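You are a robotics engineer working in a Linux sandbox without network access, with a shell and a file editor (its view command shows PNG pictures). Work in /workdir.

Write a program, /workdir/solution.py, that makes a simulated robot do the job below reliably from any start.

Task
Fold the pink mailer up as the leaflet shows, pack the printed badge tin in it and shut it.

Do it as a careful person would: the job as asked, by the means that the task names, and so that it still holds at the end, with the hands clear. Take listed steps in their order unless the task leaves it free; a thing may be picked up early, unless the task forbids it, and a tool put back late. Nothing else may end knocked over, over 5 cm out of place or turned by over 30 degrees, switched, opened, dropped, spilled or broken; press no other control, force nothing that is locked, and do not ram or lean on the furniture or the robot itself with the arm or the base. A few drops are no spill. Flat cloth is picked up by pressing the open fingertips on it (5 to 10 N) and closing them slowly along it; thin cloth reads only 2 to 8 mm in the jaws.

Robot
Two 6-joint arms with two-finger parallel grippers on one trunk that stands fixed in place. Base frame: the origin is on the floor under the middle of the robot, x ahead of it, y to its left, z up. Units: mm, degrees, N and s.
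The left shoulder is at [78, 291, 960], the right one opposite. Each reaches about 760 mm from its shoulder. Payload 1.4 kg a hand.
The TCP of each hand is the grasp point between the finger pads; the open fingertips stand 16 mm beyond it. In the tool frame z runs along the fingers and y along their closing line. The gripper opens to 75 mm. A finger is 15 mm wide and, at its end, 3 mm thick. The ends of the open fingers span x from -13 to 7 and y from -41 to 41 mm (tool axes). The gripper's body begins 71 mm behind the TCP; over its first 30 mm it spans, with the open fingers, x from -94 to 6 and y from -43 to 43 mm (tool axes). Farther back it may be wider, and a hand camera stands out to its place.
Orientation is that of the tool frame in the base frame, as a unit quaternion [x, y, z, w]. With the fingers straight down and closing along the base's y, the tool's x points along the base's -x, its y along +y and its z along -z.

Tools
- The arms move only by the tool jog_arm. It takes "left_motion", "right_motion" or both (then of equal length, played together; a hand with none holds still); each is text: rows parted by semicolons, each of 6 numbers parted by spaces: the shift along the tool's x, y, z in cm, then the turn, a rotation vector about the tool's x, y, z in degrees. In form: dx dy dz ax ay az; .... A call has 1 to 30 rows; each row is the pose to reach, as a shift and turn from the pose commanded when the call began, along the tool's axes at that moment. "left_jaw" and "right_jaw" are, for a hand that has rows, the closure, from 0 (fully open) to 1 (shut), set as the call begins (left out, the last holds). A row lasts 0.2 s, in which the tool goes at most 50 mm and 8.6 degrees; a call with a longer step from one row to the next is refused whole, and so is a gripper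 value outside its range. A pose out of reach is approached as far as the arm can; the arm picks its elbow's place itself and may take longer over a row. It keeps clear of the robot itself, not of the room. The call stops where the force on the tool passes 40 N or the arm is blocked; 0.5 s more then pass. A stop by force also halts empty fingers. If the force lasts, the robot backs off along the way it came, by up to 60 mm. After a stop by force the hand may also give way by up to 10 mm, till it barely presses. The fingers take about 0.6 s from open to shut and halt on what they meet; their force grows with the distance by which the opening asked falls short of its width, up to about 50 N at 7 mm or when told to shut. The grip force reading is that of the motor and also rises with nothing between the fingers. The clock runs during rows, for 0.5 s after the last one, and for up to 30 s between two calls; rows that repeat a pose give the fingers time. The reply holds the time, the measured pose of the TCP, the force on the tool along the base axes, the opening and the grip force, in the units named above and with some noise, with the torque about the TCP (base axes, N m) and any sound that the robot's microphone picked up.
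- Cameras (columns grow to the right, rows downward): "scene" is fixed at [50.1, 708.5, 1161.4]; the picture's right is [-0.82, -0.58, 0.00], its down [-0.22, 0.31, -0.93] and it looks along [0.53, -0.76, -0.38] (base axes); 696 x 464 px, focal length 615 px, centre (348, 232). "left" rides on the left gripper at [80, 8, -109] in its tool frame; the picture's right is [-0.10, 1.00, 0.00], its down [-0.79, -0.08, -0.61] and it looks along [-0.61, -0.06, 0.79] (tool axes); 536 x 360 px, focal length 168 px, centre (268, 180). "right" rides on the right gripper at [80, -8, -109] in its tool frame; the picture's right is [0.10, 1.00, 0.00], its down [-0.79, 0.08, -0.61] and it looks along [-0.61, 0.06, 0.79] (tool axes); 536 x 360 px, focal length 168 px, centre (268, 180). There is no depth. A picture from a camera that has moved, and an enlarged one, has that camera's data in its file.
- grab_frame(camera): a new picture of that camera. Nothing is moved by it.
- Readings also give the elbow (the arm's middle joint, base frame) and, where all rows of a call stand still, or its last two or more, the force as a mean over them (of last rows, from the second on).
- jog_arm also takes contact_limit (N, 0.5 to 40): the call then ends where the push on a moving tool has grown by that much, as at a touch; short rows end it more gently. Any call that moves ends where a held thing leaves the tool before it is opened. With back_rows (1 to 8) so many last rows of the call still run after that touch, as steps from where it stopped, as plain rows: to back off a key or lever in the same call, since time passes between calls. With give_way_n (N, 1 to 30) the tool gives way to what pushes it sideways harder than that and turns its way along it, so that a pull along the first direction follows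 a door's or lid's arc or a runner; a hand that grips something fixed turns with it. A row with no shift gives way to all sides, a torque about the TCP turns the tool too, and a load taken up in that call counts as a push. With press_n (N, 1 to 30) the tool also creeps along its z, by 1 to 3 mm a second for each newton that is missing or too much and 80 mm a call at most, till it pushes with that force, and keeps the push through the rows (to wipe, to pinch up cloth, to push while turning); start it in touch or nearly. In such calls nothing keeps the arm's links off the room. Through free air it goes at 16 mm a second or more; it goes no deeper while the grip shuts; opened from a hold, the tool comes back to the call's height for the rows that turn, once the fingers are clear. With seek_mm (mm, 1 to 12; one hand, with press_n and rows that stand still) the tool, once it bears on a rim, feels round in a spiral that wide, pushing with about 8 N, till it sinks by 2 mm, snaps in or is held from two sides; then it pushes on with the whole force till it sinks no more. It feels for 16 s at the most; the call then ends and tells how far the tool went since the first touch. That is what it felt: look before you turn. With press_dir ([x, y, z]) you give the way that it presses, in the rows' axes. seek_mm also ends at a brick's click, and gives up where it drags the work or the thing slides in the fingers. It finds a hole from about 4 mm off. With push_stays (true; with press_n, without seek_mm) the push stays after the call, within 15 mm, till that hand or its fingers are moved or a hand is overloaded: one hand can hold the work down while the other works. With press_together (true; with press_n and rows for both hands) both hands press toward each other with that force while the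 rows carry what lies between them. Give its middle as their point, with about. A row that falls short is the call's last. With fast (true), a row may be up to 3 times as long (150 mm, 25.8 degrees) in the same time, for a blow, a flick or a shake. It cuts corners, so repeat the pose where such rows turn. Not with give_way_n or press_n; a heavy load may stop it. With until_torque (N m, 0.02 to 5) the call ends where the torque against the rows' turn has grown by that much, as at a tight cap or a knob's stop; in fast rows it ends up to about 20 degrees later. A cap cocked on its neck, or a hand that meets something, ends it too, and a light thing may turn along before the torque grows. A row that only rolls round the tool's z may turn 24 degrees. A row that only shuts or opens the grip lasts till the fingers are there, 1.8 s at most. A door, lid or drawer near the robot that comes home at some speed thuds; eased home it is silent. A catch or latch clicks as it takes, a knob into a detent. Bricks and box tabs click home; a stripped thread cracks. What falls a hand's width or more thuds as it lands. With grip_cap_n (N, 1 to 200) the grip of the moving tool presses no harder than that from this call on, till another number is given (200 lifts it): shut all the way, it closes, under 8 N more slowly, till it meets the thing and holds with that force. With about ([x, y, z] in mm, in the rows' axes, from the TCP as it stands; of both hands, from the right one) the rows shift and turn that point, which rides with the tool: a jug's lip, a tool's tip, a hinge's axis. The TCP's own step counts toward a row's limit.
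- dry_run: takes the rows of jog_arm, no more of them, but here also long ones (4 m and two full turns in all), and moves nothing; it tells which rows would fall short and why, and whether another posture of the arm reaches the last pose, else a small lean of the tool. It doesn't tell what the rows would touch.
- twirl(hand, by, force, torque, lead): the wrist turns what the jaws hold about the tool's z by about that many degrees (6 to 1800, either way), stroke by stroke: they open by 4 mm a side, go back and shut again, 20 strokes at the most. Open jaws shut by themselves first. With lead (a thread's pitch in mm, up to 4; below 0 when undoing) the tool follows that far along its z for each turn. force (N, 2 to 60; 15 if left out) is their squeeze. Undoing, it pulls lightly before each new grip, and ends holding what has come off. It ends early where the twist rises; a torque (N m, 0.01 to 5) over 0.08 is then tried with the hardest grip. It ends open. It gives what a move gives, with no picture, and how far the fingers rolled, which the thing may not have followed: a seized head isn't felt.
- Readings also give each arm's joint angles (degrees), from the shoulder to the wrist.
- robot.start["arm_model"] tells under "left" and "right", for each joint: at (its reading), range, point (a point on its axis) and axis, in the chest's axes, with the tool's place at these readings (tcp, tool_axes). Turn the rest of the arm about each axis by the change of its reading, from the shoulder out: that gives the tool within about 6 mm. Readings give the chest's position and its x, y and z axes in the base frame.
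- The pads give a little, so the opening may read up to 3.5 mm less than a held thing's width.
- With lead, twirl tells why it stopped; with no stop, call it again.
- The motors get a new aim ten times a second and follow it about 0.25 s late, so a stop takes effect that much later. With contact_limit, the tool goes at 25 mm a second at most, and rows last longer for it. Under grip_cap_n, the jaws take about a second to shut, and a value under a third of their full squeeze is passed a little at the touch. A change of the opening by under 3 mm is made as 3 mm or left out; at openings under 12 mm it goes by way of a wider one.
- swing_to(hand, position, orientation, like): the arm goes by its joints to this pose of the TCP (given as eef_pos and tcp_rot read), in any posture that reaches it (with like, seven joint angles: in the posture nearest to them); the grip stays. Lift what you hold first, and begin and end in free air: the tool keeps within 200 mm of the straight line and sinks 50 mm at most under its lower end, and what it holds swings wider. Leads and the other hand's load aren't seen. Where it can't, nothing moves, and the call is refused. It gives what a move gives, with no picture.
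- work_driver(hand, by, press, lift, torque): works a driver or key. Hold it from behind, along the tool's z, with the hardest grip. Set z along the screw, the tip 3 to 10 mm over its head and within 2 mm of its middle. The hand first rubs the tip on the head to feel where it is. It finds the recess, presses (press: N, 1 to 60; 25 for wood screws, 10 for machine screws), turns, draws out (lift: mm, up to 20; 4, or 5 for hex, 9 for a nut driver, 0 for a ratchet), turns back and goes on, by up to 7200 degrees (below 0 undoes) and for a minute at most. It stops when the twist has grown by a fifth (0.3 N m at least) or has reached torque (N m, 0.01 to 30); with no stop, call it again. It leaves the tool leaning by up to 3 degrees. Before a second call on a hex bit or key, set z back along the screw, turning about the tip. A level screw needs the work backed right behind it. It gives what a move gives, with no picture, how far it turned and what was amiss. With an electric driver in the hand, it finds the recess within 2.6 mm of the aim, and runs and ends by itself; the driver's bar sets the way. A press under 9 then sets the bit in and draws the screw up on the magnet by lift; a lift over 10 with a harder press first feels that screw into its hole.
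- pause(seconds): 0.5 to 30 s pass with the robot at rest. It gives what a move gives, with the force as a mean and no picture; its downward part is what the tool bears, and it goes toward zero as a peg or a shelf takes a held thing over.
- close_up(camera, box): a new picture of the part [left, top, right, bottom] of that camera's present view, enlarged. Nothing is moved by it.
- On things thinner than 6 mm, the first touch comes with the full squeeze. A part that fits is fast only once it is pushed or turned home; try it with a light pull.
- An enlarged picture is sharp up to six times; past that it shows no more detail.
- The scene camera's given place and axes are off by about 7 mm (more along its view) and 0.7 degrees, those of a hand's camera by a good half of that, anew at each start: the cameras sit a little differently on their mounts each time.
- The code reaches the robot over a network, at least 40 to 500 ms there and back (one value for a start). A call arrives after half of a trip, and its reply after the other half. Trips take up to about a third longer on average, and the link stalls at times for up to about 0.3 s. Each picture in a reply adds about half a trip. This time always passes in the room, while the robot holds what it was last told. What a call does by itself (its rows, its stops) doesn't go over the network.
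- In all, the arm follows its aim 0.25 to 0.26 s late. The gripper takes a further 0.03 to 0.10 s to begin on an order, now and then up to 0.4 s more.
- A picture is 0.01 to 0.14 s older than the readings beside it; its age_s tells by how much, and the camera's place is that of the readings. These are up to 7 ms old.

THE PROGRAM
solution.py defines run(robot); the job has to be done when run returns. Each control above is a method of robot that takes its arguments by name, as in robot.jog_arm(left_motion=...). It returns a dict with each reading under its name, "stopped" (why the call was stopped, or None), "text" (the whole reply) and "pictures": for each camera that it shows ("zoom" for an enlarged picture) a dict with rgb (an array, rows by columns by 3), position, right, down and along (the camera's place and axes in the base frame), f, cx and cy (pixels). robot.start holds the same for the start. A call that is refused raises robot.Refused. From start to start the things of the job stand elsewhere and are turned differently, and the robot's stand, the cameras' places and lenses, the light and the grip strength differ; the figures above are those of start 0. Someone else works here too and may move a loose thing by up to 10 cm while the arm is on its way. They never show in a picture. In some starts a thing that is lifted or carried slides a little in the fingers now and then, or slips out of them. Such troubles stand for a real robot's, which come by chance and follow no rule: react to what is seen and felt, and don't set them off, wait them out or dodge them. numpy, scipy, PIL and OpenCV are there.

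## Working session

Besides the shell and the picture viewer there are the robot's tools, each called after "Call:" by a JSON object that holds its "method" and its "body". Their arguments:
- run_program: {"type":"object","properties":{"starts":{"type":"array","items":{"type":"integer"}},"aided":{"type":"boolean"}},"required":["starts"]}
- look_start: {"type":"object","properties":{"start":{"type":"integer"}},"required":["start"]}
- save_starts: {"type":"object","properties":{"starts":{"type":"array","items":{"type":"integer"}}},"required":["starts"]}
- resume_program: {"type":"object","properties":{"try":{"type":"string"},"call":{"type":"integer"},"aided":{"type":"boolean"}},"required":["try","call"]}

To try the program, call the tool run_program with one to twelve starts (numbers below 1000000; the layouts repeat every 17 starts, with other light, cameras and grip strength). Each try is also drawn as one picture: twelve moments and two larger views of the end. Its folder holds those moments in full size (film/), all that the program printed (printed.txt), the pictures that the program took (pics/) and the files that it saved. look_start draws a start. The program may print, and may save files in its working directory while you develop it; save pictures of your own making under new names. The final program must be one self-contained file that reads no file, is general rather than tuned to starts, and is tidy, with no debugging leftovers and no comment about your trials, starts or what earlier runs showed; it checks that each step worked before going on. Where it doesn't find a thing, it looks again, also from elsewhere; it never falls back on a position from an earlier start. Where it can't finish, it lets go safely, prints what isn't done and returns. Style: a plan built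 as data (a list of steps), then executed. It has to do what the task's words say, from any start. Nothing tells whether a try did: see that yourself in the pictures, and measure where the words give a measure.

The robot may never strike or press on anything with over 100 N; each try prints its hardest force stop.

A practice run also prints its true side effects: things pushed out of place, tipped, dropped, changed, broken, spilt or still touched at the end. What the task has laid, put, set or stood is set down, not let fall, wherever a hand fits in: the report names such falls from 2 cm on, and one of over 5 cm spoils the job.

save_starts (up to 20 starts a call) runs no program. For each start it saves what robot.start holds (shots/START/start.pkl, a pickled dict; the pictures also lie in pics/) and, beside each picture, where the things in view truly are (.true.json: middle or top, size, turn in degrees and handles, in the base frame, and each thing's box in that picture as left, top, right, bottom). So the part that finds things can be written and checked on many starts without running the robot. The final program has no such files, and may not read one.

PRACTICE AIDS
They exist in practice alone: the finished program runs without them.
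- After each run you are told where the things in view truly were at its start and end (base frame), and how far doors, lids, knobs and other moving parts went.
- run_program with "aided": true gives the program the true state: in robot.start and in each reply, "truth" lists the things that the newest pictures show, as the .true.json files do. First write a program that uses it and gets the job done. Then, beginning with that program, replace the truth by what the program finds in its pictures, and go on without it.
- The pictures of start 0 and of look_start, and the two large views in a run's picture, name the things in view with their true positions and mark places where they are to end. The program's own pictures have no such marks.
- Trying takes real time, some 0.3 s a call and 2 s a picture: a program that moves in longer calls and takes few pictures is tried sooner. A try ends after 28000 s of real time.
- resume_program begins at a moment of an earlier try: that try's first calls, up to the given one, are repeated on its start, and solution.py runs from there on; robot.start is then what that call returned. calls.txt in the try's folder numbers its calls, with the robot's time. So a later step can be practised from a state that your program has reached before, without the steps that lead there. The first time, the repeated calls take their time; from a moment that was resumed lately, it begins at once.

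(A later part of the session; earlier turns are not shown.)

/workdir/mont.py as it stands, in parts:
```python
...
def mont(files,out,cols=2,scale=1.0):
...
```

```bash
cd /workdir; cat exp/acts.py
```

```text
def up(d,h,z,**kw):
    T=d.here(h); d.m(h,pose(at=(0,0,z-apply(T,(0,0,TIP))[2]))@T,**kw)
def hold(d,h,x,y,gap=75,tilt=25,force=20,z=40,top=3,lean=0):
    R=attitude(h,tilt,lean,90); x*=OUT[h]
    d.m(h,at_tip(R,(x,y,z)),gap=gap,mm=30)
    d.m(h,at_tip(R,(x,y,top+3)),mm=10); d.m(h,f=[0,0,-force])
def unhold(d,h,z=40):
    d.m(h,f=[0,0,0]); up(d,h,z,mm=10)
def peel(d,h,x0,xc,y,top=60,f=8):
    s=OUT[h]; R=attitude(h,10); L=lambda x,z:at_tip(R,(s*x,y,z),40,s*X); r=x0-xc-1
    d.m(h,L(x0+7,40),gap=40,mm=30); d.m(h,L(x0+7,6),mm=12)
    d.m(h,[L(x0+7,.8),L(x0,.5),L(x0-1,0)],mm=2,f=[Z*0,Z*0,(-s*f,0,-2)])
    A=steps(0,top,5)
    d.m(h,[L(xc+r*cs(a),.8+r*sn(a)) for a in A],f=[(-s*f*cs(a),0,-f*sn(a)) for a in A],mm=5)
    d.m(h,f=Z*0); d.m(h,L(x0+15,r*sn(top)+10),mm=8)
def crank(d,h,wall,top=48,e=65,lean=-10):
    s=OUT[h]; w=1 if wall=='back' else -1; ear=f'{h} {wall} ear'; spot=(s*120,w*80)
    G=astride(ear,{ear:e},spot,turn(Y,s*(90-e))@attitude(h,0,lean))
    P=lambda a:panel_frames({wall:a})[wall]@G
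    d.m(h,shifted(backed(P(0),45),s*8,0,0),gap=75); d.m(h,[shifted(P(0),s*8,0,2)],mm=12)
    d.m(h,[shifted(P(0),s*4,0,1),P(0)],gap=30,states=[{**d.ang,ear:e}]*2); d.m(h,gap=0); d.tip(d.B,h,'pinched')
    A=steps(0,top,4); d.m(h,[P(a) for a in A],mm=5,states=[{**d.ang,wall:a,ear:e} for a in A]); d.tip(d.B,h,'top'); d.look(wall+'top',[h],keep=False)
    A=steps(top,top*.5,6); d.m(h,[P(a) for a in A],mm=8,states=[{**d.ang,wall:a,ear:e} for a in A]); d.ang[wall]=top*.5
    d.m(h,gap=60); d.m(h,shifted(backed(d.here(h),50),s*10,0,0),mm=12)
def sweep(d,h,panel,a,b,spot,R,step=6,mm=8,f=None,**kw):
    A=steps(a,b,step); S=[{**d.ang,panel:v} for v in A]
    d.m(h,[touch(panel,st,spot(v) if callable(spot) else spot,R(v) if callable(R) else R,**kw) for st,v in zip(S,A)],mm=mm,states=S,f=None if f is None else [panel_frames(st)[panel][:3,2]*f(v) for st,v in zip(S,A)])
def touch2(panels,angles,spot,rot,face=-1,length=70):
    fr=panel_frames(angles); frame=fr[panels[0]]
    tool=at_tip(rot,apply(frame,(*spot,BOARD/2*(1+face)))); f=finger_points(length); f=np.vstack([f,f*(1,-1,1)])
    p=apply(inv(frame)@tool,f); p=p[np.any([inside(PANELS[k][3],p) for k in panels],0)]
    return pose(at=face*(face*(BOARD/2*(1+face)-p[:,2])).max(initial=0.0)*frame[:3,2])@tool
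def moment(a,rest,k=3.6): return k*min(max(a-rest+20,0)*min(1,max(0,a-rest+2)/6),25+.42*a)+np.interp(a,(130,140),(0,150))
def back_stroke(d,h,stops,spot,R,name):
    s=OUT[h]; r0=d.ang['back']; a0=r0-3; top=stops[-1]; rest=.6*top-8
    P=lambda a:touch2(['lid',h+' wing','back','tuck'],{'back':a},spot(a),R(a),length=110)
    T=P(a0); out=140-abs(spot(a0)[0]); d.m(h,shifted(T,s*(out+10),0,30),gap=0); d.m(h,[shifted(T,s*out,0,10),T],mm=12)
    for a,b in zip([a0]+stops,stops):
        A=steps(a,b,4); d.m(h,[P(v) for v in A],mm=8,states=[{**d.ang,'back':v} for v in A],f=[(np.array([0,-sn(v),cs(v)])-np.interp(v,(92,102,140,160),(0,.75,.6,.1))*np.array([0,cs(v),sn(v)]))*moment(v,r0)/(spot(v)[1]-56) for v in A]); d.tip(d.B,h); d.look(f'{name}{b}',['zoom'],keep=False)
    A=steps(top,rest-8,8); d.m(h,[P(v) for v in A],mm=12,f=Z*0,states=[{**d.ang,'back':max(v,rest)} for v in A]); d.ang['back']=rest
    d.m(h,shifted(d.here(h),s*(150-abs(spot(rest)[0])),0,10)); d.look(name+'rest',['left','right'])
def back1(d,h):
    s=OUT[h]; back_stroke(d,h,[60,100],lambda a:(s*np.interp(a,(30,80),(80,50)),np.interp(a,(30,80),(163,170))),lambda a:turn(Z,-s*np.interp(a,(35,75),(10,0)))@attitude(h,66),'a')
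def back2(d,h):
    s=OUT[h]; back_stroke(d,h,[100,120,135,150,166],lambda a:(s*np.interp(a,(55,100),(55,25)),np.interp(a,(50,85,98,130,150),(180,168,162,113,104))),lambda a:turn(Z,-s*np.interp(a,(35,75),(10,0)))@attitude(h,np.interp(a,(100,140),(70,30))),'b')
def slide(d,h,target,x=10,force=10):
    hold(d,h,x,-5,gap=72,tilt=20,force=force); G=d.here(h); B0=d.B
    way=B0[:3,:3].T@(target[:3,3]-B0[:3,3]); way=unit(way)*force*.35
    d.m(h,[inv(B0)@between(B0,target,t)@G for t in np.linspace(0,1,8)],f=way-Z*force,mm=10)
    d.m(h,f=-Z*force); unhold(d,h); d.look('slid')
def tipof(T): return apply(T,(0,0,TIP))
def follow(d,h,P,way,a0,a1,F=1.,fmax=12,step=15,state=None,extra=2,mm=5):
    A=steps(a0-10,a1+15,1); tips=np.array([tipof(P(a)) for a in A]); a=a0; log=[]
    for k in range(int((a1-a0)/step*1.6)+extra+1):
        b=min(a+step,a1); S=steps(min(a+3,b),b,4)
        d.m(h,[P(v) for v in S],f=[F*way(v) for v in S],mm=mm,states=state and [state(v) for v in S])
        if not hasattr(d,'true'): a=b
        else:
            t=tipof(inv(d.B)@d.true(h)); a=A[np.linalg.norm(tips-t,axis=1).argmin()]; n=unit(tipof(P(b+1))-tipof(P(b-1)))
            J=jacobian(h,d.q(h),tipof(d.read(h)))[:3].T@(d.B[:3,:3]@n); K=1000/(J*J/STIFF).sum()
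            log.append(f'{b:.0f}>{a:.0f}:{F:.1f}'); F=np.clip(F+K*(tipof(P(b))-t)@n,0,fmax)
        if a>=a1-2: break
    d.log('follow',*log); return a
def front_push(d,h,top,x=25,wait=0):
    s=OUT[h]; r0=d.ang['front']; R=lambda a:attitude(h,38,np.interp(a,(30,90),(10,0)),90)
    def P(a):
        fr=panel_frames({'front':a})['front']; e=apply(fr,(s*x,-109.3,0)); p=e+(0,-2.5,-np.interp(e[2],(8,25),(4,11))); q=apply(fr,(s*x,-56.5-43,0))+(0,-2,3.5)
        t=np.interp(a,(85,105),(0,1)); return at_tip(R(a),p*(1-t)+q*t)
    way=lambda v:np.array([0,sn(v),cs(v)])-np.interp(v,(20,70,130,160),(1.,.15,.15,0))*np.array([0,-cs(v),sn(v)])
    T=P(r0); d.m(h,shifted(T,0,-8,50),gap=0); d.m(h,[shifted(T,0,-8,0),T],mm=8)
    a=follow(d,h,P,way,r0,top,2,15,state=lambda v:{**d.ang,'front':v}); d.tip(d.B,h); d.look(f'f{top}',[h],keep=False)
    rest=.6*a-6; A=steps(a,rest-6,8); d.m(h,[P(v) for v in A],mm=12,f=Z*0,states=[{**d.ang,'front':max(v,rest)} for v in A]); d.ang['front']=rest
    d.m(h,shifted(d.here(h),0,-5,45)); d.look('frest')
def flatten(d,h):
    s=OUT[h]; ear=h+' front ear'; w0,e0=d.ang['front'],d.ang[ear]
    G=inv(panel_frames({'front':90})[ear])@astride(ear,{'front':90},(s*118,-86),attitude(h,10,0,90))
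    st=lambda w,e:{**d.ang,'front':w,ear:e}; P=lambda w,e:panel_frames(st(w,e))[ear]@G
    w1=max(w0,62); T=at_tip(P(w1,e0)[:3,:3],tipof(P(w0,e0)))
    d.m(h,backed(T,50),gap=45); d.m(h,T,mm=12); d.m(h,P(w1,e0),gap=12,mm=3); d.m(h,gap=0); d.tip(d.B,h)
    S=[(w1+(90-w1)*min(1,2*t),e0+(-28-e0)*t) for t in np.linspace(0,1,12)]
    d.m(h,[P(*v) for v in S],states=[st(*v) for v in S]); d.look('flat',[h],keep=False)
    S=[(90-25*t,-28+28*min(1,2*t)) for t in np.linspace(0,1,8)]
    d.m(h,[P(*v) for v in S],states=[st(*v) for v in S]); d.ang[ear]=0; d.m(h,gap=45); d.m(h,backed(d.here(h),45),mm=12); d.look('flatrest')
def ear_in(d,h,wall,top=168):
    s=OUT[h]; ear=f'{h} {wall} ear'; w0,e0=d.ang[wall],d.ang[ear]; R=lambda e:attitude(h,np.interp(e,(0,60),(42,35)),np.interp(e,(-10,40),(32,20)) if wall=='back' else 0,90)
    st=lambda e:{**d.ang,ear:e,wall:w0-np.interp(e,(100,top),(0,5))}
    P=lambda e:touch(ear,st(e),(s*128,79 if wall=='back' else -79),R(e),length=40)
    T=P(e0-9); d.m(h,shifted(backed(T,50),s*20,0,0),gap=0); d.m(h,T,mm=12)
    A=steps(e0-9,top,7); d.m(h,[P(e) for e in A],f=[panel_frames(st(e))[ear][:3,2]*np.interp(e,(0,top),(.5,1.5)) for e in A],mm=8,states=[st(e) for e in A]); d.tip(d.B,h); d.look(f'{h[0]}{wall}top',[h],keep=False)
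    A=steps(top,80,12); d.m(h,[P(e) for e in A],f=Z*0,mm=10,states=[st(max(e,92)) for e in A]); d.ang[ear]=92
    d.m(h,shifted(backed(d.here(h),45),s*20,0,0)); d.look(f'{h[0]}{wall}rest',[h])
def square(d,h,top=91):
    s=OUT[h]; R=attitude(h,35,0,90); w=d.ang['front']
    P=lambda a:touch('front',{'front':a},(s*55,-98),R,length=30)
    d.m(h,[at_tip(R,(s*120,-60,100)),shifted(P(w-12),0,0,50)],gap=0); d.m(h,P(w-12),mm=12)
    A=steps(w-12,top,5); d.m(h,[P(a) for a in A],f=Y*1.5,mm=5,states=[{**d.ang,'front':max(a,w)} for a in A]); d.ang['front']=87
    d.m(h,[P(75),shifted(P(75),s*30,0,50)],f=Z*0)
    R=attitude(h,66); w=d.ang['back']; P=lambda a:touch2(['lid',h+' wing'],{'back':a},(s*75,160),R)
    d.m(h,[at_tip(attitude(h,45,0,45),(s*170,0,110)),shifted(P(w-8),s*75,0,10)]); d.m(h,P(w-8))
    A=steps(w-8,top-1,4); d.m(h,[P(a) for a in A],f=-Y*.7,mm=8,states=[{**d.ang,'back':max(a,w)} for a in A]); d.ang['back']=87
    d.m(h,[P(78),shifted(P(78),s*90,0,10)],f=Z*0); d.look('squared')
def side(d,h):
    s=OUT[h]; o,t,i=(f'{h} {k}' for k in ('outer','top','inner')); g=62
    def st(u): return {**d.ang,o:min(u,90),t:np.clip(u-90,0,90),i:np.clip(u-180,0,90)}
    def P(u):
        R=attitude(h,np.interp(u,(40,110),(20,0)),np.interp(u,(30,70),(15,28))); fr=panel_frames(st(u))[i]
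        e=apply(fr,(s*204.8,0,0))+(s*3,0,-16); q=apply(fr,(s*193,0,0))+(s*np.interp(u,(150,200),(2,0)),0,3); k=np.interp(u,(70,95),(0,1))
        return at_tip(R,e*(1-k)+q*k,g,-s*X)
    way=lambda u:panel_frames(st(u))[i][:3,:3]@(Z-s*X*np.interp(u,(20,70),(.8,.1)))
    u0=d.ang[o]+(d.ang[t]+d.ang[i])/2; T=P(u0); d.m(h,shifted(T,s*12,0,40),gap=g); d.m(h,[shifted(T,s*12,0,0),T],mm=10)
    for a,b in zip((u0,90,135,180,215),(90,135,180,215,245)):
        A=steps(a,b,5); d.m(h,[P(u) for u in A],f=[way(u)*np.interp(u,(u0,88,100),(1,1.5,3)) for u in A],mm=7,states=[st(u) for u in A]); d.tip(d.B,h)
    d.ang.update(st(250)); R=attitude(h,0,28)
    d.m(h,[at_tip(R,(s*x,0,18)) for x in (98,95,92,90)],gap=30,f=Z*0); d.m(OTHER[h],f=-Z*6); T=d.here(h)
    d.m(h,gap=0); d.tip(d.B,h); d.m(h,gap=0,grip_cap_n=6); d.m(h,shifted(T,0,0,-4),f=-Z*9); d.m(h,f=Z*0)
    d.m(h,gap=45,grip_cap_n=200); d.m(h,backed(T,70)); d.look('side')
def rock(d,h,top=55):
    s=OUT[h]; o=h+' outer'; G=astride('front',d.ang,(s*35,-84),attitude(h,-5,0,90)); c=np.array([s*93.2,0,0])
    P=lambda a:pose(turn(Y,s*a),c)@pose(at=-c)@G
    d.m(h,backed(G,55),gap=40); d.m(h,G,mm=12); d.m(h,gap=0); d.tip(d.B,h,'pinched')
    d.m(h,[P(a) for a in steps(0,top,5)],mm=8,f=-Z*2); d.tip(d.B,h,'top'); d.look('rock',[h,'zoom'],keep=False)
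    d.m(h,[P(a) for a in steps(top,0,6)],mm=10,f=Z*0); d.m(h,gap=40); d.m(h,backed(G,55)); d.look('rocked')
def park(d,h):
    s=OUT[h]; up(d,h,90); d.m(h,at_tip(attitude(h,25,0,90),(s*190,-40,130)))
def seat(d,h,F=10):
    s=OUT[h]; R=attitude(h,20,0,90)
    d.m(h,at_tip(R,(s*89,-5,80)),gap=40); d.m(h,at_tip(R,(s*89,-5,59),corner=0),mm=6); d.m(h,f=-Z*F/2); d.look('seat1',keep=False); d.m(h,f=-Z*F);d.tip(d.B,h); d.look('seat2',keep=False); unhold(d,h,85); d.look('seated')

def clamp(d,h,x=40,tilt=44,force=12):
    G=astride('front',d.ang,(OUT[h]*x,-89),attitude(h,tilt,0,90))
    d.m(h,shifted(G,0,0,50),gap=28); d.m(h,G,mm=10); d.m(h,gap=0); d.m(h,f=-Z*force)
def unclamp(d,h):
    d.m(h,f=Z*0); d.m(h,gap=28); d.m(h,shifted(d.here(h),0,0,50),mm=12)
def carry(d,h,B,force=12):
    G=d.here(h); d.m(h,f=Z*0); d.m(h,[inv(d.B)@between(d.B,B,t)@shifted(G,0,0,z) for t,z in ((0,4),(.25,4),(.5,4),(.75,4),(1,4),(1,0))],mm=15); d.B=B; d.m(h,f=-Z*force)
def tuck1(d,h,top=56,tilt=35):
    s=OUT[h]; l0=d.ang.get('lid',0); st=lambda t:{**d.ang,'tuck':t,'lid':l0-t/6}
    G=inv(panel_frames(st(0))['tuck'])@astride('tuck',st(0),(s*10,243),attitude(h,tilt,0,90)); P=lambda t:panel_frames(st(t))['tuck']@G
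    d.m(h,backed(P(0),50),gap=50); d.m(h,P(0),mm=12); d.m(h,gap=0); d.tip(d.B,h)
    A=steps(0,top,5); d.m(h,[P(t) for t in A],mm=6,states=[st(t) for t in A],f=Y*2.5); d.tip(d.B,h); d.look('t1top',[OTHER[h],'zoom'],keep=False)
    A=steps(top,top*.45,8); d.m(h,[P(t) for t in A],f=Z*0,states=[st(t) for t in A]); d.ang['tuck']=top*.45; d.m(h,gap=50); d.m(h,backed(d.here(h),50)); d.look('t1',['left','right','zoom'])
def tuck2(d,h,top=145):
    s=OUT[h]; t0=d.ang['tuck']; st=lambda t:{**d.ang,'tuck':t}; E=lambda t:apply(panel_frames(st(t))['tuck'],(s*25,266.8,0))
    def P(t):
        R=attitude(h,np.interp(t,(70,140),(50,30)),np.interp(t,(90,150),(0,22))); return pose(R,E(t)-R@(-24,0,TIP-20))
    H=np.array([s*25,57,54]); C=apply(panel_frames(d.ang)['lid'],(s*25,219.1,1.4))
    def F(t):
        u=unit(H-E(t)); return u*min(10,3.1*min(t-t0+20,25+.42*t)/abs(np.cross(C-E(t),u)[0]))
    d.m(h,shifted(P(t0),0,0,35),gap=0); d.m(h,P(t0),mm=8)
    for a,b in zip((t0,60,100),(60,100,top)):
        A=steps(a,b,5); d.m(h,[P(t) for t in A],mm=5,f=[F(t) for t in A],states=[st(t) for t in A]); d.tip(d.B,h); d.look(f't2_{b}',[OTHER[h],'zoom'],keep=False)
    A=steps(top,70,8); d.m(h,[P(t) for t in A],f=Z*0,states=[st(max(t,80)) for t in A]); d.ang['tuck']=80; d.m(h,shifted(d.here(h),s*40,0,25)); d.look('t2',['left','right','zoom'])
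def pack(d,h,at,yaw):
    Bi=inv(d.B); cands=[at_tip(turn(Z,yaw+k*180)@attitude(h,35,0,90),(*at,740+9)) for k in (0,1)]
    G=Bi@max(cands,key=lambda T:joints(h,T)[1])
    d.m(h,backed(G,70),gap=75); d.m(h,G,mm=10); d.m(h,gap=51); d.tip(d.B,h); d.log(d.last.get(h+'_finger_force')); d.m(h,shifted(G,0,0,80),mm=12)
    T=at_tip(attitude(h,35,0,90),(0,-5,9+BOARD))
    d.m(h,[shifted(T,OUT[h]*220,0,80),shifted(T,0,0,70)]); d.look('over',keep=False); d.m(h,T,mm=10); d.m(h,gap=66); d.m(h,shifted(T,0,0,70),mm=12); d.look('packed')
def wing1(d,h,top=122,tilt=27):
    s=OUT[h]; k=h+' wing'; st=lambda a:{**d.ang,k:a}; a0=d.ang.get(k,0)
    G=inv(panel_frames(st(0))[k])@astride(k,st(0),(s*111,183),attitude(h,tilt,0,90)); P=lambda a:panel_frames(st(a))[k]@G
    d.m(h,backed(P(a0),50),gap=40); d.m(h,P(a0),mm=12); d.m(h,gap=0); d.tip(d.B,h)
    A=steps(a0,top,6); d.m(h,[P(t) for t in A],states=[st(t) for t in A]); d.tip(d.B,h); d.look(f'w{h[0]}top',[h],keep=False)
    A=steps(top,64,7); d.m(h,[P(t) for t in A],states=[st(t) for t in A]); d.ang[k]=66; d.m(h,gap=30); d.m(h,backed(d.here(h),60),mm=12); d.look('w'+h[0])
def wing2(d,h,tilt=55,crush=14):
    s=OUT[h]; k=h+' wing'; a0=d.ang[k]; g=50; R=attitude(h,tilt,0,90); ang=dict(d.ang); st=lambda a:{**ang,k:a}
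    P=lambda a:touch(k,st(a),(s*np.interp(a,(90,145),(113,116)),170),R,opening=g,toward=-Y,length=4)
    T=P(a0-10); d.m(h,shifted(T,s*45,0,30),gap=g); d.m(h,T,mm=12)
    for a,b in zip((a0-10,105),(105,146)):
        A=steps(a,b,6); d.m(h,[P(v) for v in A],mm=6,f=[panel_frames(st(v))[k][:3,2]*np.interp(v,(a0-5,a0+5,120,150),(0,1.5,4.3,4.8)) for v in A],states=[st(max(v,a0)) for v in A]); d.tip(d.B,h); d.look(f'w{h[0]}{b}',[h,'zoom'],keep=False)
    G=at_tip(R,apply(panel_frames(ang)['lid'],(s*32,170,crush/2)))
    d.m(h,[shifted(G,s*x,-3,0) for x in (14,7,0)],gap=26,f=-s*X*2,states=[st(155)]*3); d.ang=st(165); d.m(h,G,gap=crush,f=Z*0); d.tip(d.B,h); d.look(f'w{h[0]}crush',[h,'zoom'],keep=False)
    d.m(h,[shifted(G,s*10,-12,0),shifted(G,s*20,-24,0)],gap=75); d.ang=st(92); d.m(h,shifted(d.here(h),s*70,0,30),mm=12); d.look(f'w{h[0]}2')
def ridge(d,h,top=72):
    s=OUT[h]; a0=d.ang.get('lid',0); st=lambda a:{**d.ang,'lid':a}
    P=lambda a:at_tip(attitude(h,35,np.interp(a,(0,70),(-10,8))),apply(panel_frames(st(a))['lid'],(0,219.1,1.4))+(0,-1.5,3))
    F=lambda a:-Z*min(5,1.2/max(sn(a),.01))-Y*np.interp(a,(0,14),(1,0))
    T=P(a0); d.m(h,[shifted(T,s*120,0,25),shifted(T,0,0,22)],gap=0); d.m(h,T,mm=6); d.m(h,f=F(0)); d.look('r0',[h],keep=False)
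    for a,b in zip((a0,20,45),(20,45,top)):
        A=steps(a,b,3); d.m(h,[P(v) for v in A],f=[F(v) for v in A],states=[st(v) for v in A]); d.tip(d.B,h); d.look(f'r{b}',[h,'zoom'],keep=False)
    A=steps(top,35,6); d.m(h,[P(v) for v in A],f=Z*0,states=[st(v) for v in A]); d.ang['lid']=37; d.m(h,shifted(d.here(h),0,0,25)); d.look('ridge')
def shut(d,h,t1=114,dt=24,top=73):
    s=OUT[h]; a0,t0=d.ang['lid'],d.ang['tuck']; st=lambda a,t:{**d.ang,'lid':a,'tuck':t}; r=56
    rear=lambda a:apply(panel_frames(st(a,0))['lid'],(s*28,109.4+r,0))
    v=apply(panel_frames(st(58,t1))['tuck'],(s*28,219.1+dt,0))-rear(58); g=np.linalg.norm(v); l0=math.degrees(math.atan2(v[2],-v[1])); d.log('gap',g,'lean',l0)
    P=lambda a,g:at_tip(attitude(h,33,l0+a-58,90),rear(a),g,Y,corner=5)
    F=lambda a:panel_frames(st(a,0))['lid'][:3,2]*2*(a-a0+20)/r
    T=P(a0,75); d.m(h,shifted(T,0,0,75),gap=75); d.m(h,T,mm=10)
    A=steps(a0,58,3); d.m(h,[P(a,75) for a in A],f=[F(a) for a in A],states=[st(a,t0) for a in A]); d.tip(d.B,h); d.look('c58',keep=False)
    for gg in (66,57,g): d.m(h,[P(58,gg)],gap=gg,states=[st(58,t1)])
    d.tip(d.B,h); d.look('tucked',keep=False)
    A=steps(58,top,3); d.m(h,[P(a,g) for a in A],f=[F(a) for a in A],states=[st(a,t1) for a in A]); d.tip(d.B,h); d.look('c73',keep=False)
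    o=OTHER[h]; R=attitude(o,40,0,90); Q=lambda a:at_tip(R,apply(panel_frames(st(a,0))['lid'],(-s*38,109.4+88,0)),corner=5)
    d.ang=st(top,t1); d.m(o,[shifted(Q(top),-s*110,0,50),shifted(Q(top),0,0,30)],gap=0); d.m(o,Q(top+5),mm=6,f=-Z*1.5); d.look('both',keep=False)
    d.m(h,[shifted(d.here(h),0,-3,3),shifted(d.here(h),0,-8,10),shifted(d.here(h),0,-8,45),shifted(d.here(h),s*110,-8,60)],gap=70,f=Z*0,mm=12); d.look('off',keep=False)
    A=steps(top+5,91,3); d.m(o,[Q(a) for a in A],f=-Z*3,states=[st(a,90) for a in A]); d.ang=st(90,90); d.tip(d.B,o); d.look('c90',keep=False)
    for f in (10,20): d.m(o,f=-Z*f); d.tip(d.B,o); d.look(f'f{f}',keep=False)
    unhold(d,o,130); d.look('in',['left','right','zoom'])
```

```bash
cd /workdir; for f in exp/e10.py exp/e11.py exp/e12.py exp/e13.py exp/e14.py exp/e15.py exp/e16.py exp/e8.py exp/e9.py; do echo "## $f"; cat $f; done; echo; cat util.py calib1.py calib2.py calib3.py fake.py sites.py crop.py last.sh mont.py
```

```text
## exp/e10.py
def run(robot):
    d=begin(robot)
    d.m('left',at_tip(attitude('left',10),(-150,80,120)),gap=40,mm=40)
    hold(d,'right',65,-20,gap=60,tilt=42,force=24); d.look('start')
    peel(d,'left',143,90,78,top=65,f=7); d.look('peeled')
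    crank(d,'left','back',top=62,lean=-14,e=55); d.look('brest'); mark(d,'cranked')
    back1(d,'left')
    unhold(d,'right'); hold(d,'right',170,0,gap=72,tilt=35,force=28); mark(d,'held')
    back2(d,'left'); mark(d,'backup')
## exp/e11.py
def run(robot):
    d=begin(robot); h='right'
    unhold(d,'left',15); hold(d,'left',42,-8,gap=30,tilt=30,force=22,lean=7,z=15)
    square(d,h); d.m(h,at_tip(attitude(h,20),(212,0,90))); peel(d,h,205,93,0,top=60,f=4); d.look('peeled'); mark(d,'peeled')
    if d.ang['right outer']>10: side(d,h); mark(d,'side')
## exp/e12.py
def run(robot):
    d=begin(robot)
    unhold(d,'left'); park(d,'left'); park(d,'right')
    rock(d,'left'); park(d,'left'); rock(d,'right'); park(d,'right')
    hold(d,'left',42,-8,gap=30,tilt=30,force=22,lean=7,z=70); d.look('held'); mark(d,'rocked')
    h='right'; d.m(h,at_tip(attitude(h,20),(230,0,110))); side(d,h); mark(d,'side')
## exp/e13.py
def run(robot):
    d=begin(robot); h='right'; s=1
    d.m('left',f=-Z*6)
    R=attitude(h,0,28); T=at_tip(R,(s*89.5,0,20))
    d.m(h,T,gap=30,mm=10); d.m(h,gap=0); d.tip(d.B,h); d.look('p',keep=False)
    d.m(h,gap=0,grip_cap_n=6); d.tip(d.B,h); d.log(d.last[h+'_finger_force']); d.look('cap',keep=False)
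    for F in (8,16): d.m(h,shifted(T,0,0,-4),f=-Z*F); d.tip(d.B,h); d.look(f'seat{F}',keep=False)
    d.m(h,f=Z*0); d.m(h,gap=40,grip_cap_n=200); d.m(h,backed(T,70)); d.look('seated'); mark(d,'seated')
## exp/e14.py
def run(robot):
    d=begin(robot)
    park(d,'right'); unhold(d,'left',70); park(d,'left')
    hold(d,'right',42,-8,gap=30,tilt=30,force=16,lean=7,z=70); d.look('held')
    h='left'; d.m(h,at_tip(attitude(h,20),(-230,0,110))); side(d,h); park(d,'left'); unhold(d,'right',70); park(d,'right'); mark(d,'built')
    pack(d,'right',(387,-255),137); clamp(d,'right'); d.look('clamped'); mark(d,'packed')
    d.m('left',at_tip(attitude('left',35,0,90),(-150,20,220))); tuck1(d,'left'); mark(d,'t1'); tuck2(d,'left'); mark(d,'t2')
## exp/e15.py
def run(robot):
    d=begin(robot)
    wing1(d,'left'); mark(d,'w1'); wing2(d,'left'); mark(d,'wl')
    unclamp(d,'right'); d.m('right',shifted(d.here('right'),120,0,0)); park(d,'left'); d.look('free'); clamp(d,'left'); carry(d,'left',pose(turn(Z,-96),[380,-40,740])); d.look('carried')
    wing1(d,'right'); wing2(d,'right'); mark(d,'wr')
    d.m('right',at_tip(attitude('right',35,0,90),(140,50,220))); tuck1(d,'right'); tuck2(d,'right'); mark(d,'t2')
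## exp/e16.py
def run(robot):
    d=begin(robot)
    shut(d,'right'); mark(d,'in')
    for i in range(3): d.take(d.r.pause(seconds=20)); d.look('end',['left','right','zoom'])
## exp/e8.py
def run(robot):
    d=begin(robot)
    d.m('left',at_tip(attitude('left',20,0,60),(-150,90,70)),mm=40)
    hold(d,'right',-25,-14,gap=70,tilt=42,force=26);d.tip(d.B,'right');back_lift(d,'left');mark(d,'lifted')
    if d.ang['back']>20: unhold(d,'right');hold(d,'right',185,0,tilt=35,force=20);back_over(d,'left');mark(d,'back')
## exp/e9.py
def run(robot):
    d=begin(robot); h='left'
    d.m('right',at_tip(attitude('right',0,0,60),(250,0,100)),mm=40)
    hold(d,'left',60,0,gap=70,force=20)
    for cap in (4,6,8,10,12):
        d.m(h,gap=30,grip_cap_n=cap); d.tip(d.B,h,f'cap {cap} {d.last["left_finger_force"]}')
    unhold(d,h); d.m(h,gap=60,grip_cap_n=200); d.look('x',['left'])
    pry_back(d,h)

import numpy as np, cv2, pickle, json
from PIL import Image
def proj(p,X):
    d=np.asarray(X,float)-np.asarray(p['position'])
    z=d@np.asarray(p['along'])
    return np.stack([p['cx']+p['f']*(d@np.asarray(p['right']))/z,p['cy']+p['f']*(d@np.asarray(p['down']))/z],-1)
def rect(p,c,yaw,x0,x1,y0,y1,s,z):
    xs=np.arange(x0,x1,1/s);ys=np.arange(y1,y0,-1/s)
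    gx,gy=np.meshgrid(xs,ys);a=np.radians(yaw)
    X=np.stack([c[0]+gx*np.cos(a)-gy*np.sin(a),c[1]+gx*np.sin(a)+gy*np.cos(a),0*gx+z],-1)
    uv=(proj(p,X)-0.5).astype(np.float32)
    im=cv2.remap(p['rgb'],uv[...,0],uv[...,1],cv2.INTER_LINEAR)
    h,w=p['rgb'].shape[:2]
    ok=(uv[...,0]>1)&(uv[...,0]<w-2)&(uv[...,1]>1)&(uv[...,1]<h-2)
    return im,ok
exec(open('src/kin.py').read()+open('src/box.py').read()+open('src/dev.py').read())
import glob,sys
from scipy.optimize import least_squares
from scipy.ndimage import map_coordinates, gaussian_filter
def rim():
    P=[];N=[]
    for n,(_,_,_,o) in PANELS.items():
        for a,b in zip(o,np.roll(o,-1,0)):
            L=np.linalg.norm(b-a);k=int(L/4)
            nn=np.array([(b-a)[1],-(b-a)[0]])/L
            for t in (np.arange(k)+.5)/max(k,1):
                p=a+(b-a)*t
                if any(cv2.pointPolygonTest(q[3].astype(np.float32),tuple(p+nn*dd),False)>=0 for q in PANELS.values() for dd in (1,6)): continue
                P.append([*p,BOARD]);N.append([*nn,0])
    return np.array(P),np.array(N)
RP,RN=rim()
def campose(p): return pose(Rotation.from_matrix(np.column_stack([p['right'],p['down'],p['along']])).as_matrix(),p['position'])
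def prj(p,C,P):
    q=apply(inv(C),P); return q[:,:2]/q[:,2:]*p['f']+[p['cx']-.5,p['cy']-.5],q[:,2]
def exp6(v): return pose(Rotation.from_rotvec(v[3:],degrees=True).as_matrix(),v[:3])
def log6(T): return np.r_[T[:3,3],Rotation.from_matrix(T[:3,:3]).as_rotvec(degrees=True)]
def fitcam(p,B):
    im=p['rgb'].astype(float); F=gaussian_filter(im[...,0]-im[...,1],0.7); G=im.mean(2)
    C=inv(B)@campose(p);h,w=F.shape
    for reach in (25,20,12,8,5,3,2,2):
        uv,z=prj(p,C,RP); t=prj(p,C,RP+np.cross(Z,RN))[0]-uv; n=np.c_[t[:,1],-t[:,0]]; n/=np.linalg.norm(n,axis=1)[:,None]
        n*=np.sign(((prj(p,C,RP+RN)[0]-uv)*n).sum(1))[:,None]
        s=np.arange(-reach,reach+.1,.5); S=uv[:,None]+n[:,None]*s[None,:,None]
        pr=map_coordinates(F,[S[...,1],S[...,0]],order=1,mode='nearest')
        g=pr[:,:-2]-pr[:,2:]; k=g.argmax(1); 
        W=np.clip(g-0.4*g.max(1)[:,None],0,None)*(abs(np.arange(g.shape[1])-k[:,None])<4); off=(W*s[1:-1]).sum(1)/(W.sum(1)+1e-9)
        ok=(g.max(1)>8)&(z>20)&(uv>3).all(1)&(uv<[w-4,h-4]).all(1)
        tg=uv+n*off[:,None]
        r=least_squares(lambda v:np.r_[((prj(p,C@exp6(v),RP[ok])[0]-tg[ok])*n[ok]).sum(1),v*.05],np.zeros(6),loss='cauchy',f_scale=reach/6)
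        C=C@exp6(r.x)
    return B@C,np.median(abs(r.fun)),(abs(r.fun)<.7).sum()
if __name__=='__main__':
  out={}
  for run in sys.argv[1:]:
    for f in sorted(glob.glob(run+'/*[0-9].pkl')):
        p=pickle.load(open(f,'rb')); B=pose(turn(Z,-92.9),[350.1,52,740]); h='left' if 'left' in f else 'right'
        C,e,n=fitcam(p,B); T=C@inv(campose(p))@p['read'][h]
        out[f]=(h,C,campose(p),p['read'][h],p['cmd'][h],p['last'],e,n)
        if f[-6]=='0' and f[-5] in '0123': print(f[-12:],round(e,2),n,apply(T,[0,0,16])-apply(p['read'][h],[0,0,16]),log6(inv(p['read'][h])@T)[3:])
  pickle.dump(out,open('tmp/cal.pkl','wb'))
from calib1 import *
np.set_printoptions(precision=2)
D=pickle.load(open('tmp/cal.pkl','rb'))
def grav(h,q,com=(-40,0,-115)):
    T=arm_points(h,q)[-1]; return jacobian(h,q,apply(T,com))[:3].T@-Z/100
for run in ('start10','start27'):
  for h in SIDE:
    S=[v for k,v in D.items() if run in k and v[0]==h and v[7]>120]
    Q=[joints(h,v[3])[0] for v in S]; G=np.array([grav(h,q) for q in Q]); DQ=np.array([q-joints(h,v[4])[0] for q,v in zip(Q,S)])
    SG=np.sign(DQ); SG[:,1:3]=0; S2=np.tanh(G*30)
    def res(x):
        r=[]
        for i,v in enumerate(S):
            T=exp6(x[24:30])@arm_points(h,Q[i]+x[:6]+x[6:12]*SG[i]+x[12:18]*G[i]+np.r_[0,0,0,x[30:33]]*S2[i])[-1]
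            Tm=v[1]@exp6(x[18:24])@inv(v[2])@v[3]
            r+=list(log6(inv(T)@Tm)*[1,1,1,3,3,3])
        return np.r_[r,x[:6]*.1,x[6:12]*.3,x[12:18]*.3,x[18:21]*.05,x[21:24]*.3,x[24:27]*.02,x[27:30]*100,x[30:]*.3]
    r=least_squares(res,np.zeros(33));x=r.x
    print(run,h,' off',x[:6],'back',x[6:12],x[30:],'flex',x[12:18],'\n   cam',x[18:24],'base',x[24:27],'rms',np.sqrt((r.fun[:6*len(S)].reshape(-1,6)**2).mean(0)))
    if run=='start10' and h=='right':
      for i,v in enumerate(S[:8]):
        J=jacobian(h,Q[i],v[3][:3,3]); J[:3]/=1000
        print(J.T@np.r_[v[5][h+'_wrist_force'],v[5][h+'_wrist_torque']],DQ[i],v[5][h+'_wrist_torque'], np.delete(v[5][h+'_joint angles'],2)-Q[i])
from calib1 import *
np.set_printoptions(precision=2)
D=pickle.load(open('tmp/cal.pkl','rb'))
def grav(h,q,com=(-40,0,-115)):
    T=arm_points(h,q)[-1]; return jacobian(h,q,apply(T,com))[:3].T@-Z/100
for run in ('start10','start27'):
  for h in SIDE:
    S=[v for k,v in D.items() if run in k and v[0]==h]
    Q=np.array([np.delete(v[5][h+'_joint angles'],2) for v in S])[1:]; G=np.array([grav(h,q) for q in Q]); QC=np.array([joints(h,v[4])[0] for v in S])[1:]
    V=QC-np.array([joints(h,between(a[4],b[4],.9))[0] for a,b in zip(S,S[1:])])
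    print(run,h)
    for j in range(6):
        k=abs(V[:,j])>.15; s=np.sign(V[k,j]); A=np.c_[-s,-s*abs(G[k,j]),G[k,j]]
        x=np.linalg.lstsq(np.r_[A,np.diag([0,.1,.1])],np.r_[(Q-QC)[k,j],0,0,0])[0]; print(' ',j,x,np.std(A@x-(Q-QC)[k,j]).round(2),end='')
    print()
import sys
exec(''.join(open(f'src/{n}.py').read() for n in 'kin box geo dev shape'.split())+open('exp/acts.py').read())
NF=len(FING)*2
def nm(i): return ('tip' if FING[i%len(FING),2]>5 else 'fing') if i<NF else 'rail' if i<NF+42 else 'mot' if i<NF+46 else 'cam' if i<NF+55 else 'arm'
def card_gap(S,ang):
    out={}
    for k,F in panel_frames(ang).items():
        p=apply(inv(F),S[:,:3]); o=PANELS[k][3]; a=o[:,None];e=np.roll(o,-1,0)[:,None]-a
        t=np.clip(((p[:,:2]-a)*e).sum(-1)/(e*e).sum(-1),0,1); d2=np.linalg.norm(p[:,:2]-a-t[...,None]*e,axis=-1).min(0)*~inside(o,p)
        d=np.hypot(d2,p[:,2]-1.4)-1.4-S[:,3]; out[k]=d
    return out
class Fake:
    def __init__(s,B,ang={}):
        s.B=B;s.ang=dict(ang);s.opening={'left':75,'right':75}
        s.aim={h:pose(HAND_DOWN,[330,SIDE[h]*330,900]) for h in SIDE}; s.last={}
    def here(s,h): return inv(s.B)@s.aim[h]
    def log(s,*a): print(*a)
    def tip(s,*a,**k): pass
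    def look(s,name,*a,**k):
        s.ang.update(EXPECT.get(name,{}))
    def m(s,h,path=None,gap=None,f=None,mm=20,states=None,**kw):
        if gap is not None: s.opening[h]=gap
        if path is None: path=[s.here(h)]
        if isinstance(path,np.ndarray): path=[path]
        Ts=[];St=[]
        for i,p in enumerate(path):
            T=s.B@p; k=1 if states else int(max(np.divide(globals()['gap'](s.aim[h],T),(8,6))))+1
            Ts+=[between(s.aim[h],T,(j+1)/k) for j in range(k)]; St+=[states[i] if states else s.ang]*k; s.aim[h]=T
        w={};hit={}
        def lo(k,v,x=''):
            if k not in w or v<w[k][0]: w[k]=(v,x)
        for i,(T,a) in enumerate(zip(Ts,St)):
            q,m=joints(h,T); lo('jm',m,'q%d'%np.minimum(q-JOINT_RANGE[:,0],JOINT_RANGE[:,1]-q).argmin()); S=hand_spheres(h,T,s.opening[h])
            lo('hub',apply(T,WRIST_IN_TOOL)[0]);lo('cam',apply(T,(88,0,-120))[0])
            up=S[:,2]-S[:,3]-740; up[[j for j in range(NF) if FING[j%len(FING),2]>-15]]=99; lo('tab',up.min(),nm(up.argmin()))
            o=OTHER[h];A={h:T,o:s.aim[o]};g=arms_gap(A['left'],s.opening['left'],A['right'],s.opening['right']);lo('arms',g[0],nm(g[1][0])+'/'+nm(g[1][1]))
            S[:,:3]=apply(inv(s.B),S[:,:3])
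            if states:
                S2=hand_spheres(o,s.aim[o],s.opening[o]); S2[:,:3]=apply(inv(s.B),S2[:,:3])
                for k,dd in card_gap(S2,a).items():
                    for j in np.where(dd<5)[0]:
                        if k in ('front','floor') and j<NF: continue
                        key='OTHER '+k+':'+nm(j); v=hit.setdefault(key,[99,i,i]); v[0]=min(v[0],dd[j]); v[2]=i
            for k,dd in card_gap(S,a).items():
                for j in np.where(dd<5)[0]:
                    key=k+':'+nm(j); v=hit.setdefault(key,[99,i,i]); v[0]=min(v[0],dd[j]); v[2]=i
        lim={'jm':12,'hub':275,'cam':200,'tab':10,'arms':30}
        if any(v<lim[k] for k,(v,x) in w.items()) or any(v[0]<SHOW and (not k.endswith(':tip') or (not states and f is None and mm>12)) for k,v in hit.items()): print(sys._getframe(1).f_code.co_name,sys._getframe(1).f_lineno-L0,h[0],len(Ts),' '.join(f'{k}={v:.0f}{x}' for k,(v,x) in w.items() if v<lim[k]),'|',' '.join(f'{k}={v[0]:.0f}@{v[1]}-{v[2]}' for k,v in hit.items() if not k.endswith(':tip') or (not states and f is None and mm>12)))
L0=''.join(open(f'src/{n}.py').read() for n in 'kin box geo dev shape'.split()).count('\n')
EXPECT={};SHOW=5
def mark(d,n): pass
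def place(x,y=0,yaw=-90): return pose(turn(Z,yaw),[x,y,740])
if __name__=='__main__': exec(sys.argv[1])
from fake import *
class Rec(Fake):
    def __init__(s,ang): super().__init__(np.eye(4),ang); s.P={'left':[],'right':[]}
    def m(s,h,path=None,**k):
        if path is None: return
        if isinstance(path,np.ndarray): path=[path]
        s.P[h]+=list(path[::3])+[path[-1]]; s.aim[h]=path[-1]
def score(r,B):
    m=99;hub=999;cam=999;w=''
    for h in SIDE:
        for p in r.P[h]:
            T=B@p; q,v=joints(h,T)
            if v<m: m=v; w=h[0]+str(np.minimum(q-JOINT_RANGE[:,0],JOINT_RANGE[:,1]-q).argmin())
            hub=min(hub,apply(T,WRIST_IN_TOOL)[0]); cam=min(cam,apply(T,(88,0,-120))[0])
    return m,w,min(hub-260,cam-190)
def table(r,xs=(350,390),ys=(-120,-60,0,60,120,180,240),yaws=(-130,-110,-90,-70,-50)):
    for x in xs:
        print('x',x,' y:',*[f'{y:9d}' for y in ys])
        for a in yaws: print(f'yaw {a:5d}',*['%4.0f%s%3s'%(m,w,'' if b>0 else '%.0f'%b) for m,w,b in (score(r,place(x,y,a)) for y in ys)])
BUILT=dict(front=88,back=88,**{f'{h} {k}':90 for h in SIDE for k in ('front ear','back ear','outer','top','inner')})
if __name__=='__main__': exec(sys.argv[1])
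import sys,glob
from PIL import Image
from mont import mont
R=sorted(glob.glob('/workdir/runs/*'))[-1]; fs=[]
box=eval(sys.argv[1]); sc=float(sys.argv[2])
for n in sys.argv[4:]:
    f=n if '/' in n else f'{R}/{n}.png'
    im=Image.open(f); im=im.crop(box) if box else im; g='/workdir/tmp/'+f.split('/')[-1]; im.save(g); fs.append(g)
mont(fs,'/workdir/tmp/m0.png',int(sys.argv[3]),sc)
#!/bin/bash
R=$(ls -d /workdir/runs/* | tail -1); echo $R; cat $R/log.txt | cut -c1-${1:-220}
import sys
from PIL import Image
def mont(files,out,cols=2,scale=1.0):
    ims=[Image.open(f).convert('RGB') for f in files]
    ims=[i.resize((int(i.width*scale),int(i.height*scale)),Image.LANCZOS) for i in ims]
    w=max(i.width for i in ims);h=max(i.height for i in ims)
    rows=(len(ims)+cols-1)//cols
    M=Image.new('RGB',(w*cols,h*rows))
    from PIL import ImageDraw
    for j,i in enumerate(ims):
        M.paste(i,((j%cols)*w,(j//cols)*h))
        ImageDraw.Draw(M).text(((j%cols)*w+3,(j//cols)*h+2),files[j].split('/')[-1],fill=(255,255,0))
    M.save(out)
if __name__=='__main__':
    mont(sys.argv[4:],sys.argv[1],int(sys.argv[2]),float(sys.argv[3]))
```

```bash
cd /workdir; ls runs | tr '\n' ' '; ls shots/0 shots/0/pics; cat shots/0/pics/*scene.true.json | head -c 3000; du -sh runs; df -h . | tail -1; nproc; free -g
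```

```text
002_start14 003_start9 004_start9 005_start10 006_start10 007_start10 007_start27 008_start10 009_start10 010_start10 011_start10 012_start10 013_start10 014_start10 015_start10 016_start10 017_start10 018_start10 019_start10 020_start10 021_start10 022_start10 023_start10 024_start10 025_start10 026_start10 027_start10 028_start10 029_start10 030_start10 031_start10 032_start10 033_start10 034_start10 035_start10 036_start10 037_start10 038_start10 039_start10 040_start10 041_start10 042_start10 043_start10 044_start10 045_start10 046_start10 047_start10 shots/0:
pics
start.pkl

shots/0/pics:
000_left.json
000_left.png
000_left.true.json
000_right.json
000_right.png
000_right.true.json
000_scene.json
000_scene.png
000_scene.true.json
{"time_s": 0.0, "things": [{"name": "pink mailer", "centre": [453.0, 84.0, 741.0], "size": [186.0, 113.0, 3.0], "yaw": -43.0, "tilt": 0, "foot_top_z": [740.0, 743.0], "box": [323, 276, 437, 351]}, {"name": "printed badge tin", "centre": [498.0, -179.0, 752.0], "size": [95.0, 55.0, 24.0], "yaw": 51.0, "tilt": 0, "foot_top_z": [740.0, 764.0], "box": [407, 222, 466, 250]}, {"name": "pink mailer inside", "top": [455.0, 87.0, 743.0], "size": [142.0, 86.0], "yaw": -43.0}, {"name": "pink mailer left front ear", "centre": [313.0, 102.0, 741.0], "handles": [[301.0, 118.0, 741.0]], "moves": "turns", "axis": [0.68, 0.73, 0.0], "pivot": [330.0, 84.0, 741.0], "now": -0.0, "shut_open": [90.0, 0.0], "box": [438, 333, 481, 361]}, {"name": "pink mailer left wall top", "centre": [343.0, 186.0, 741.0], "moves": "turns", "axis": [0.68, 0.73, 0.0], "pivot": [345.0, 183.0, 741.0], "now": 0.0, "shut_open": [90.0, 0.0], "box": [361, 362, 451, 378]}, {"name": "pink mailer left inner wall", "centre": [321.0, 206.0, 741.0], "handles": [[308.0, 218.0, 741.0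]], "moves": "turns", "axis": [0.68, 0.73, 0.0], "pivot": [340.0, 188.0, 741.0], "now": 0.0, "shut_open": [90.0, 0.0], "box": [362, 366, 465, 407]}, {"name": "pink mailer left outer wall", "centre": [365.0, 166.0, 741.0], "moves": "turns", "axis": [0.68, 0.73, 0.0], "pivot": [384.0, 147.0, 741.0], "now": -0.0, "shut_open": [90.0, 0.0], "box": [349, 339, 453, 376]}, {"name": "pink mailer left back ear", "centre": [424.0, 222.0, 741.0], "handles": [[407.0, 232.0, 741.0]], "moves": "turns", "axis": [0.68, 0.73, 0.0], "pivot": [444.0, 207.0, 741.0], "now": 0.0, "shut_open": [90.0, 0.0], "box": [307, 348, 354, 378]}, {"name": "pink mailer front wall", "centre": [396.0, 23.0, 741.0], "moves": "turns", "axis": [-0.73, 0.68, 0.0], "pivot": [414.0, 43.0, 741.0], "now": 0.0, "shut_open": [90.0, 0.0], "box": [397, 273, 475, 339]}, {"name": "pink mailer back wall", "centre": [509.0, 145.0, 741.0], "moves": "turns", "axis": [0.73, -0.68, 0.0], "pivot": [491.0, 125.0, 741.0], "now": -0.0, "shut_open": [90.0, 0.0], "box": [288, 284, 348, 355]}, {"name": "pink mailer left lid wing", "centre": [491.0, 274.0, 741.0], "handles": [[487.0, 295.0, 741.0]], "moves": "turns", "axis": [0.68, 0.73, 0.0], "pivot": [503.0, 259.0, 741.0], "now": 0.0, "shut_open": [90.0, 0.0], "box": [219, 350, 302, 382]}, {"name": "pink mailer lid", "centre": [564.0, 205.0, 741.0], "moves": "turns", "axis": [0.73, -0.68, 0.0], "pivot": [527.0, 164.0, 741.0], "now": -0.0, "shut_open": [90.0, 0.0], "box": [213, 290, 305, 363]}, {"name": "pink mailer right front ear", "centre": [481.0, -54.0, 741.0], "handles": [[498.0, -64.0, 741.0]], "moves": "turns", "axis": [-0.68, -0.73, 0.0], "pivot": [462.0, -39.0, 741.0], "now": -0.0, "shut_open": [90.0, 0.0], "box": [390, 260, 428, 276]}, {"name": "pink mailer right outer wall",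 "centre": [541.0, 2.0, 741.0], "moves": "turns", "axis": [-0.68, -0.73, 0.0], "pivot": [521.0, 21.0, 741.0], "now": -0.0, "shut_open": [90.0, 0.0], "bo1.1G	runs
/dev/vda        252G  2.5G   79G   3% /
2
               total        used        free      shared  buff/cache   available
Mem:               3           0           3           0           0           3
Swap:              0           0           0
```

View /workdir/start0/pics/000_scene.png

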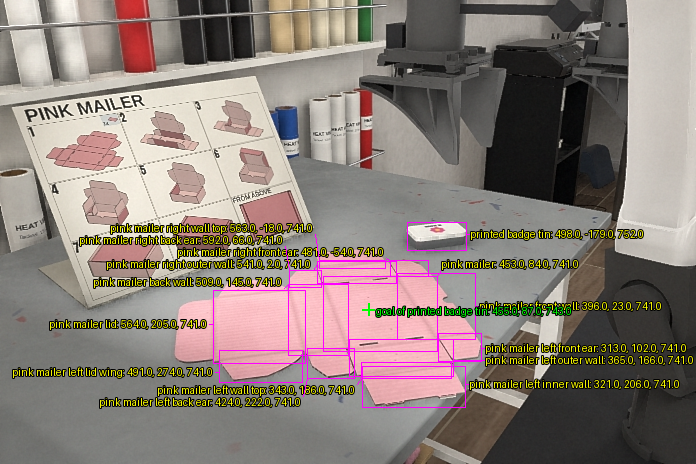

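```bash
cd /workdir; python3 -c "
import pickle
from PIL import Image
from mont import mont
for cam in ('scene','left','right'):
    fs=[]
    for i in range(17):
        s=pickle.load(open(f'shots/{i}/start.pkl','rb')); Image.fromarray(s['pictures'][cam]['rgb']).save(f'tmp/{i}.png'); fs.append(f'tmp/{i}.png')
        if cam=='scene': p=s['pictures']['scene']; print(i,s['left_eef_pos'],s['right_eef_pos'],p['position'],p['along'],p['f'],s['pictures']['left']['f'])
    mont(fs,f'tmp/all_{cam}.png',4,0.7 if cam=='scene' else 0.9)
"
```

```text
0 [297.0, 151.2, 1013.5] [270.9, -455.3, 952.2] [  50.1  708.5 1161.4] [ 0.5341 -0.7567 -0.3769] 615.4 167.7
1 [187.1, 623.7, 953.0] [271.9, 14.0, 954.2] [ 111.3 1425.7 1171.4] [ 0.2512 -0.9281 -0.2749] 637.4 167.7
2 [360.2, 160.1, 953.6] [266.2, -456.2, 974.8] [ 125.9  732.5 1241.1] [ 0.2655 -0.8231 -0.5019] 544.7 167.7
3 [314.7, 108.8, 954.0] [260.1, -464.6, 1019.7] [ 282.7  761.3 1105.8] [ 0.2656 -0.9068 -0.3273] 572.7 167.7
4 [325.6, 262.4, 1003.7] [272.1, -13.3, 977.6] [ 350.6  977.4 1091.1] [ 0.0223 -0.9404 -0.3394] 637.4 167.7
5 [248.4, 354.8, 976.4] [314.5, -350.1, 948.6] [  65.1  906.5 1043.4] [ 0.4346 -0.8602 -0.2668] 637.4 167.7
6 [355.3, 168.9, 953.4] [349.8, -494.4, 952.8] [  98.1  658.4 1235.8] [ 0.4583 -0.7475 -0.4808] 579.4 167.7
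7 [340.3, 202.0, 953.0] [264.5, -65.7, 975.3] [ 147.7 -711.5 1095.8] [ 0.3542  0.8892 -0.2897] 627.4 167.7
8 [351.2, 177.6, 953.3] [316.2, -105.9, 953.6] [  76.6  803.  1187.7] [ 0.4599 -0.7936 -0.3983] 637.4 167.7
9 [299.2, 258.5, 1025.1] [300.7, -392.0, 949.9] [ 335.   856.5 1234.5] [ 0.2356 -0.8396 -0.4895] 560.1 167.7
10 [325.7, 82.3, 953.6] [341.4, -197.7, 953.4] [   2.1  612.1 1208.1] [ 0.4507 -0.768  -0.455 ] 607.3 167.7
11 [231.5, 603.3, 954.8] [308.1, -382.4, 950.5] [ -12.2 1310.5 1269.2] [ 0.4235 -0.8353 -0.3508] 637.4 167.7
12 [297.4, 154.5, 995.9] [323.8, -83.0, 952.9] [ 148.1  889.4 1218.5] [ 0.3866 -0.8274 -0.4074] 637.4 167.7
13 [363.0, 293.4, 951.5] [287.0, -427.6, 951.7] [  -1.2 1091.2 1119.3] [ 0.4038 -0.8874 -0.2225] 637.4 167.7
14 [345.9, 188.7, 951.9] [286.2, -430.7, 950.1] [  87.9  743.1 1128.5] [ 0.506  -0.7833 -0.3611] 571.2 167.7
15 [321.2, 229.8, 952.0] [325.2, -75.7, 952.2] [  60.9  769.7 1108.3] [ 0.444  -0.8303 -0.337 ] 637.4 167.7
16 [307.7, 368.7, 952.7] [308.5, -377.5, 951.3] [ 176.5  890.  1137.8] [ 0.2857 -0.8813 -0.3764] 581.1 167.7
```

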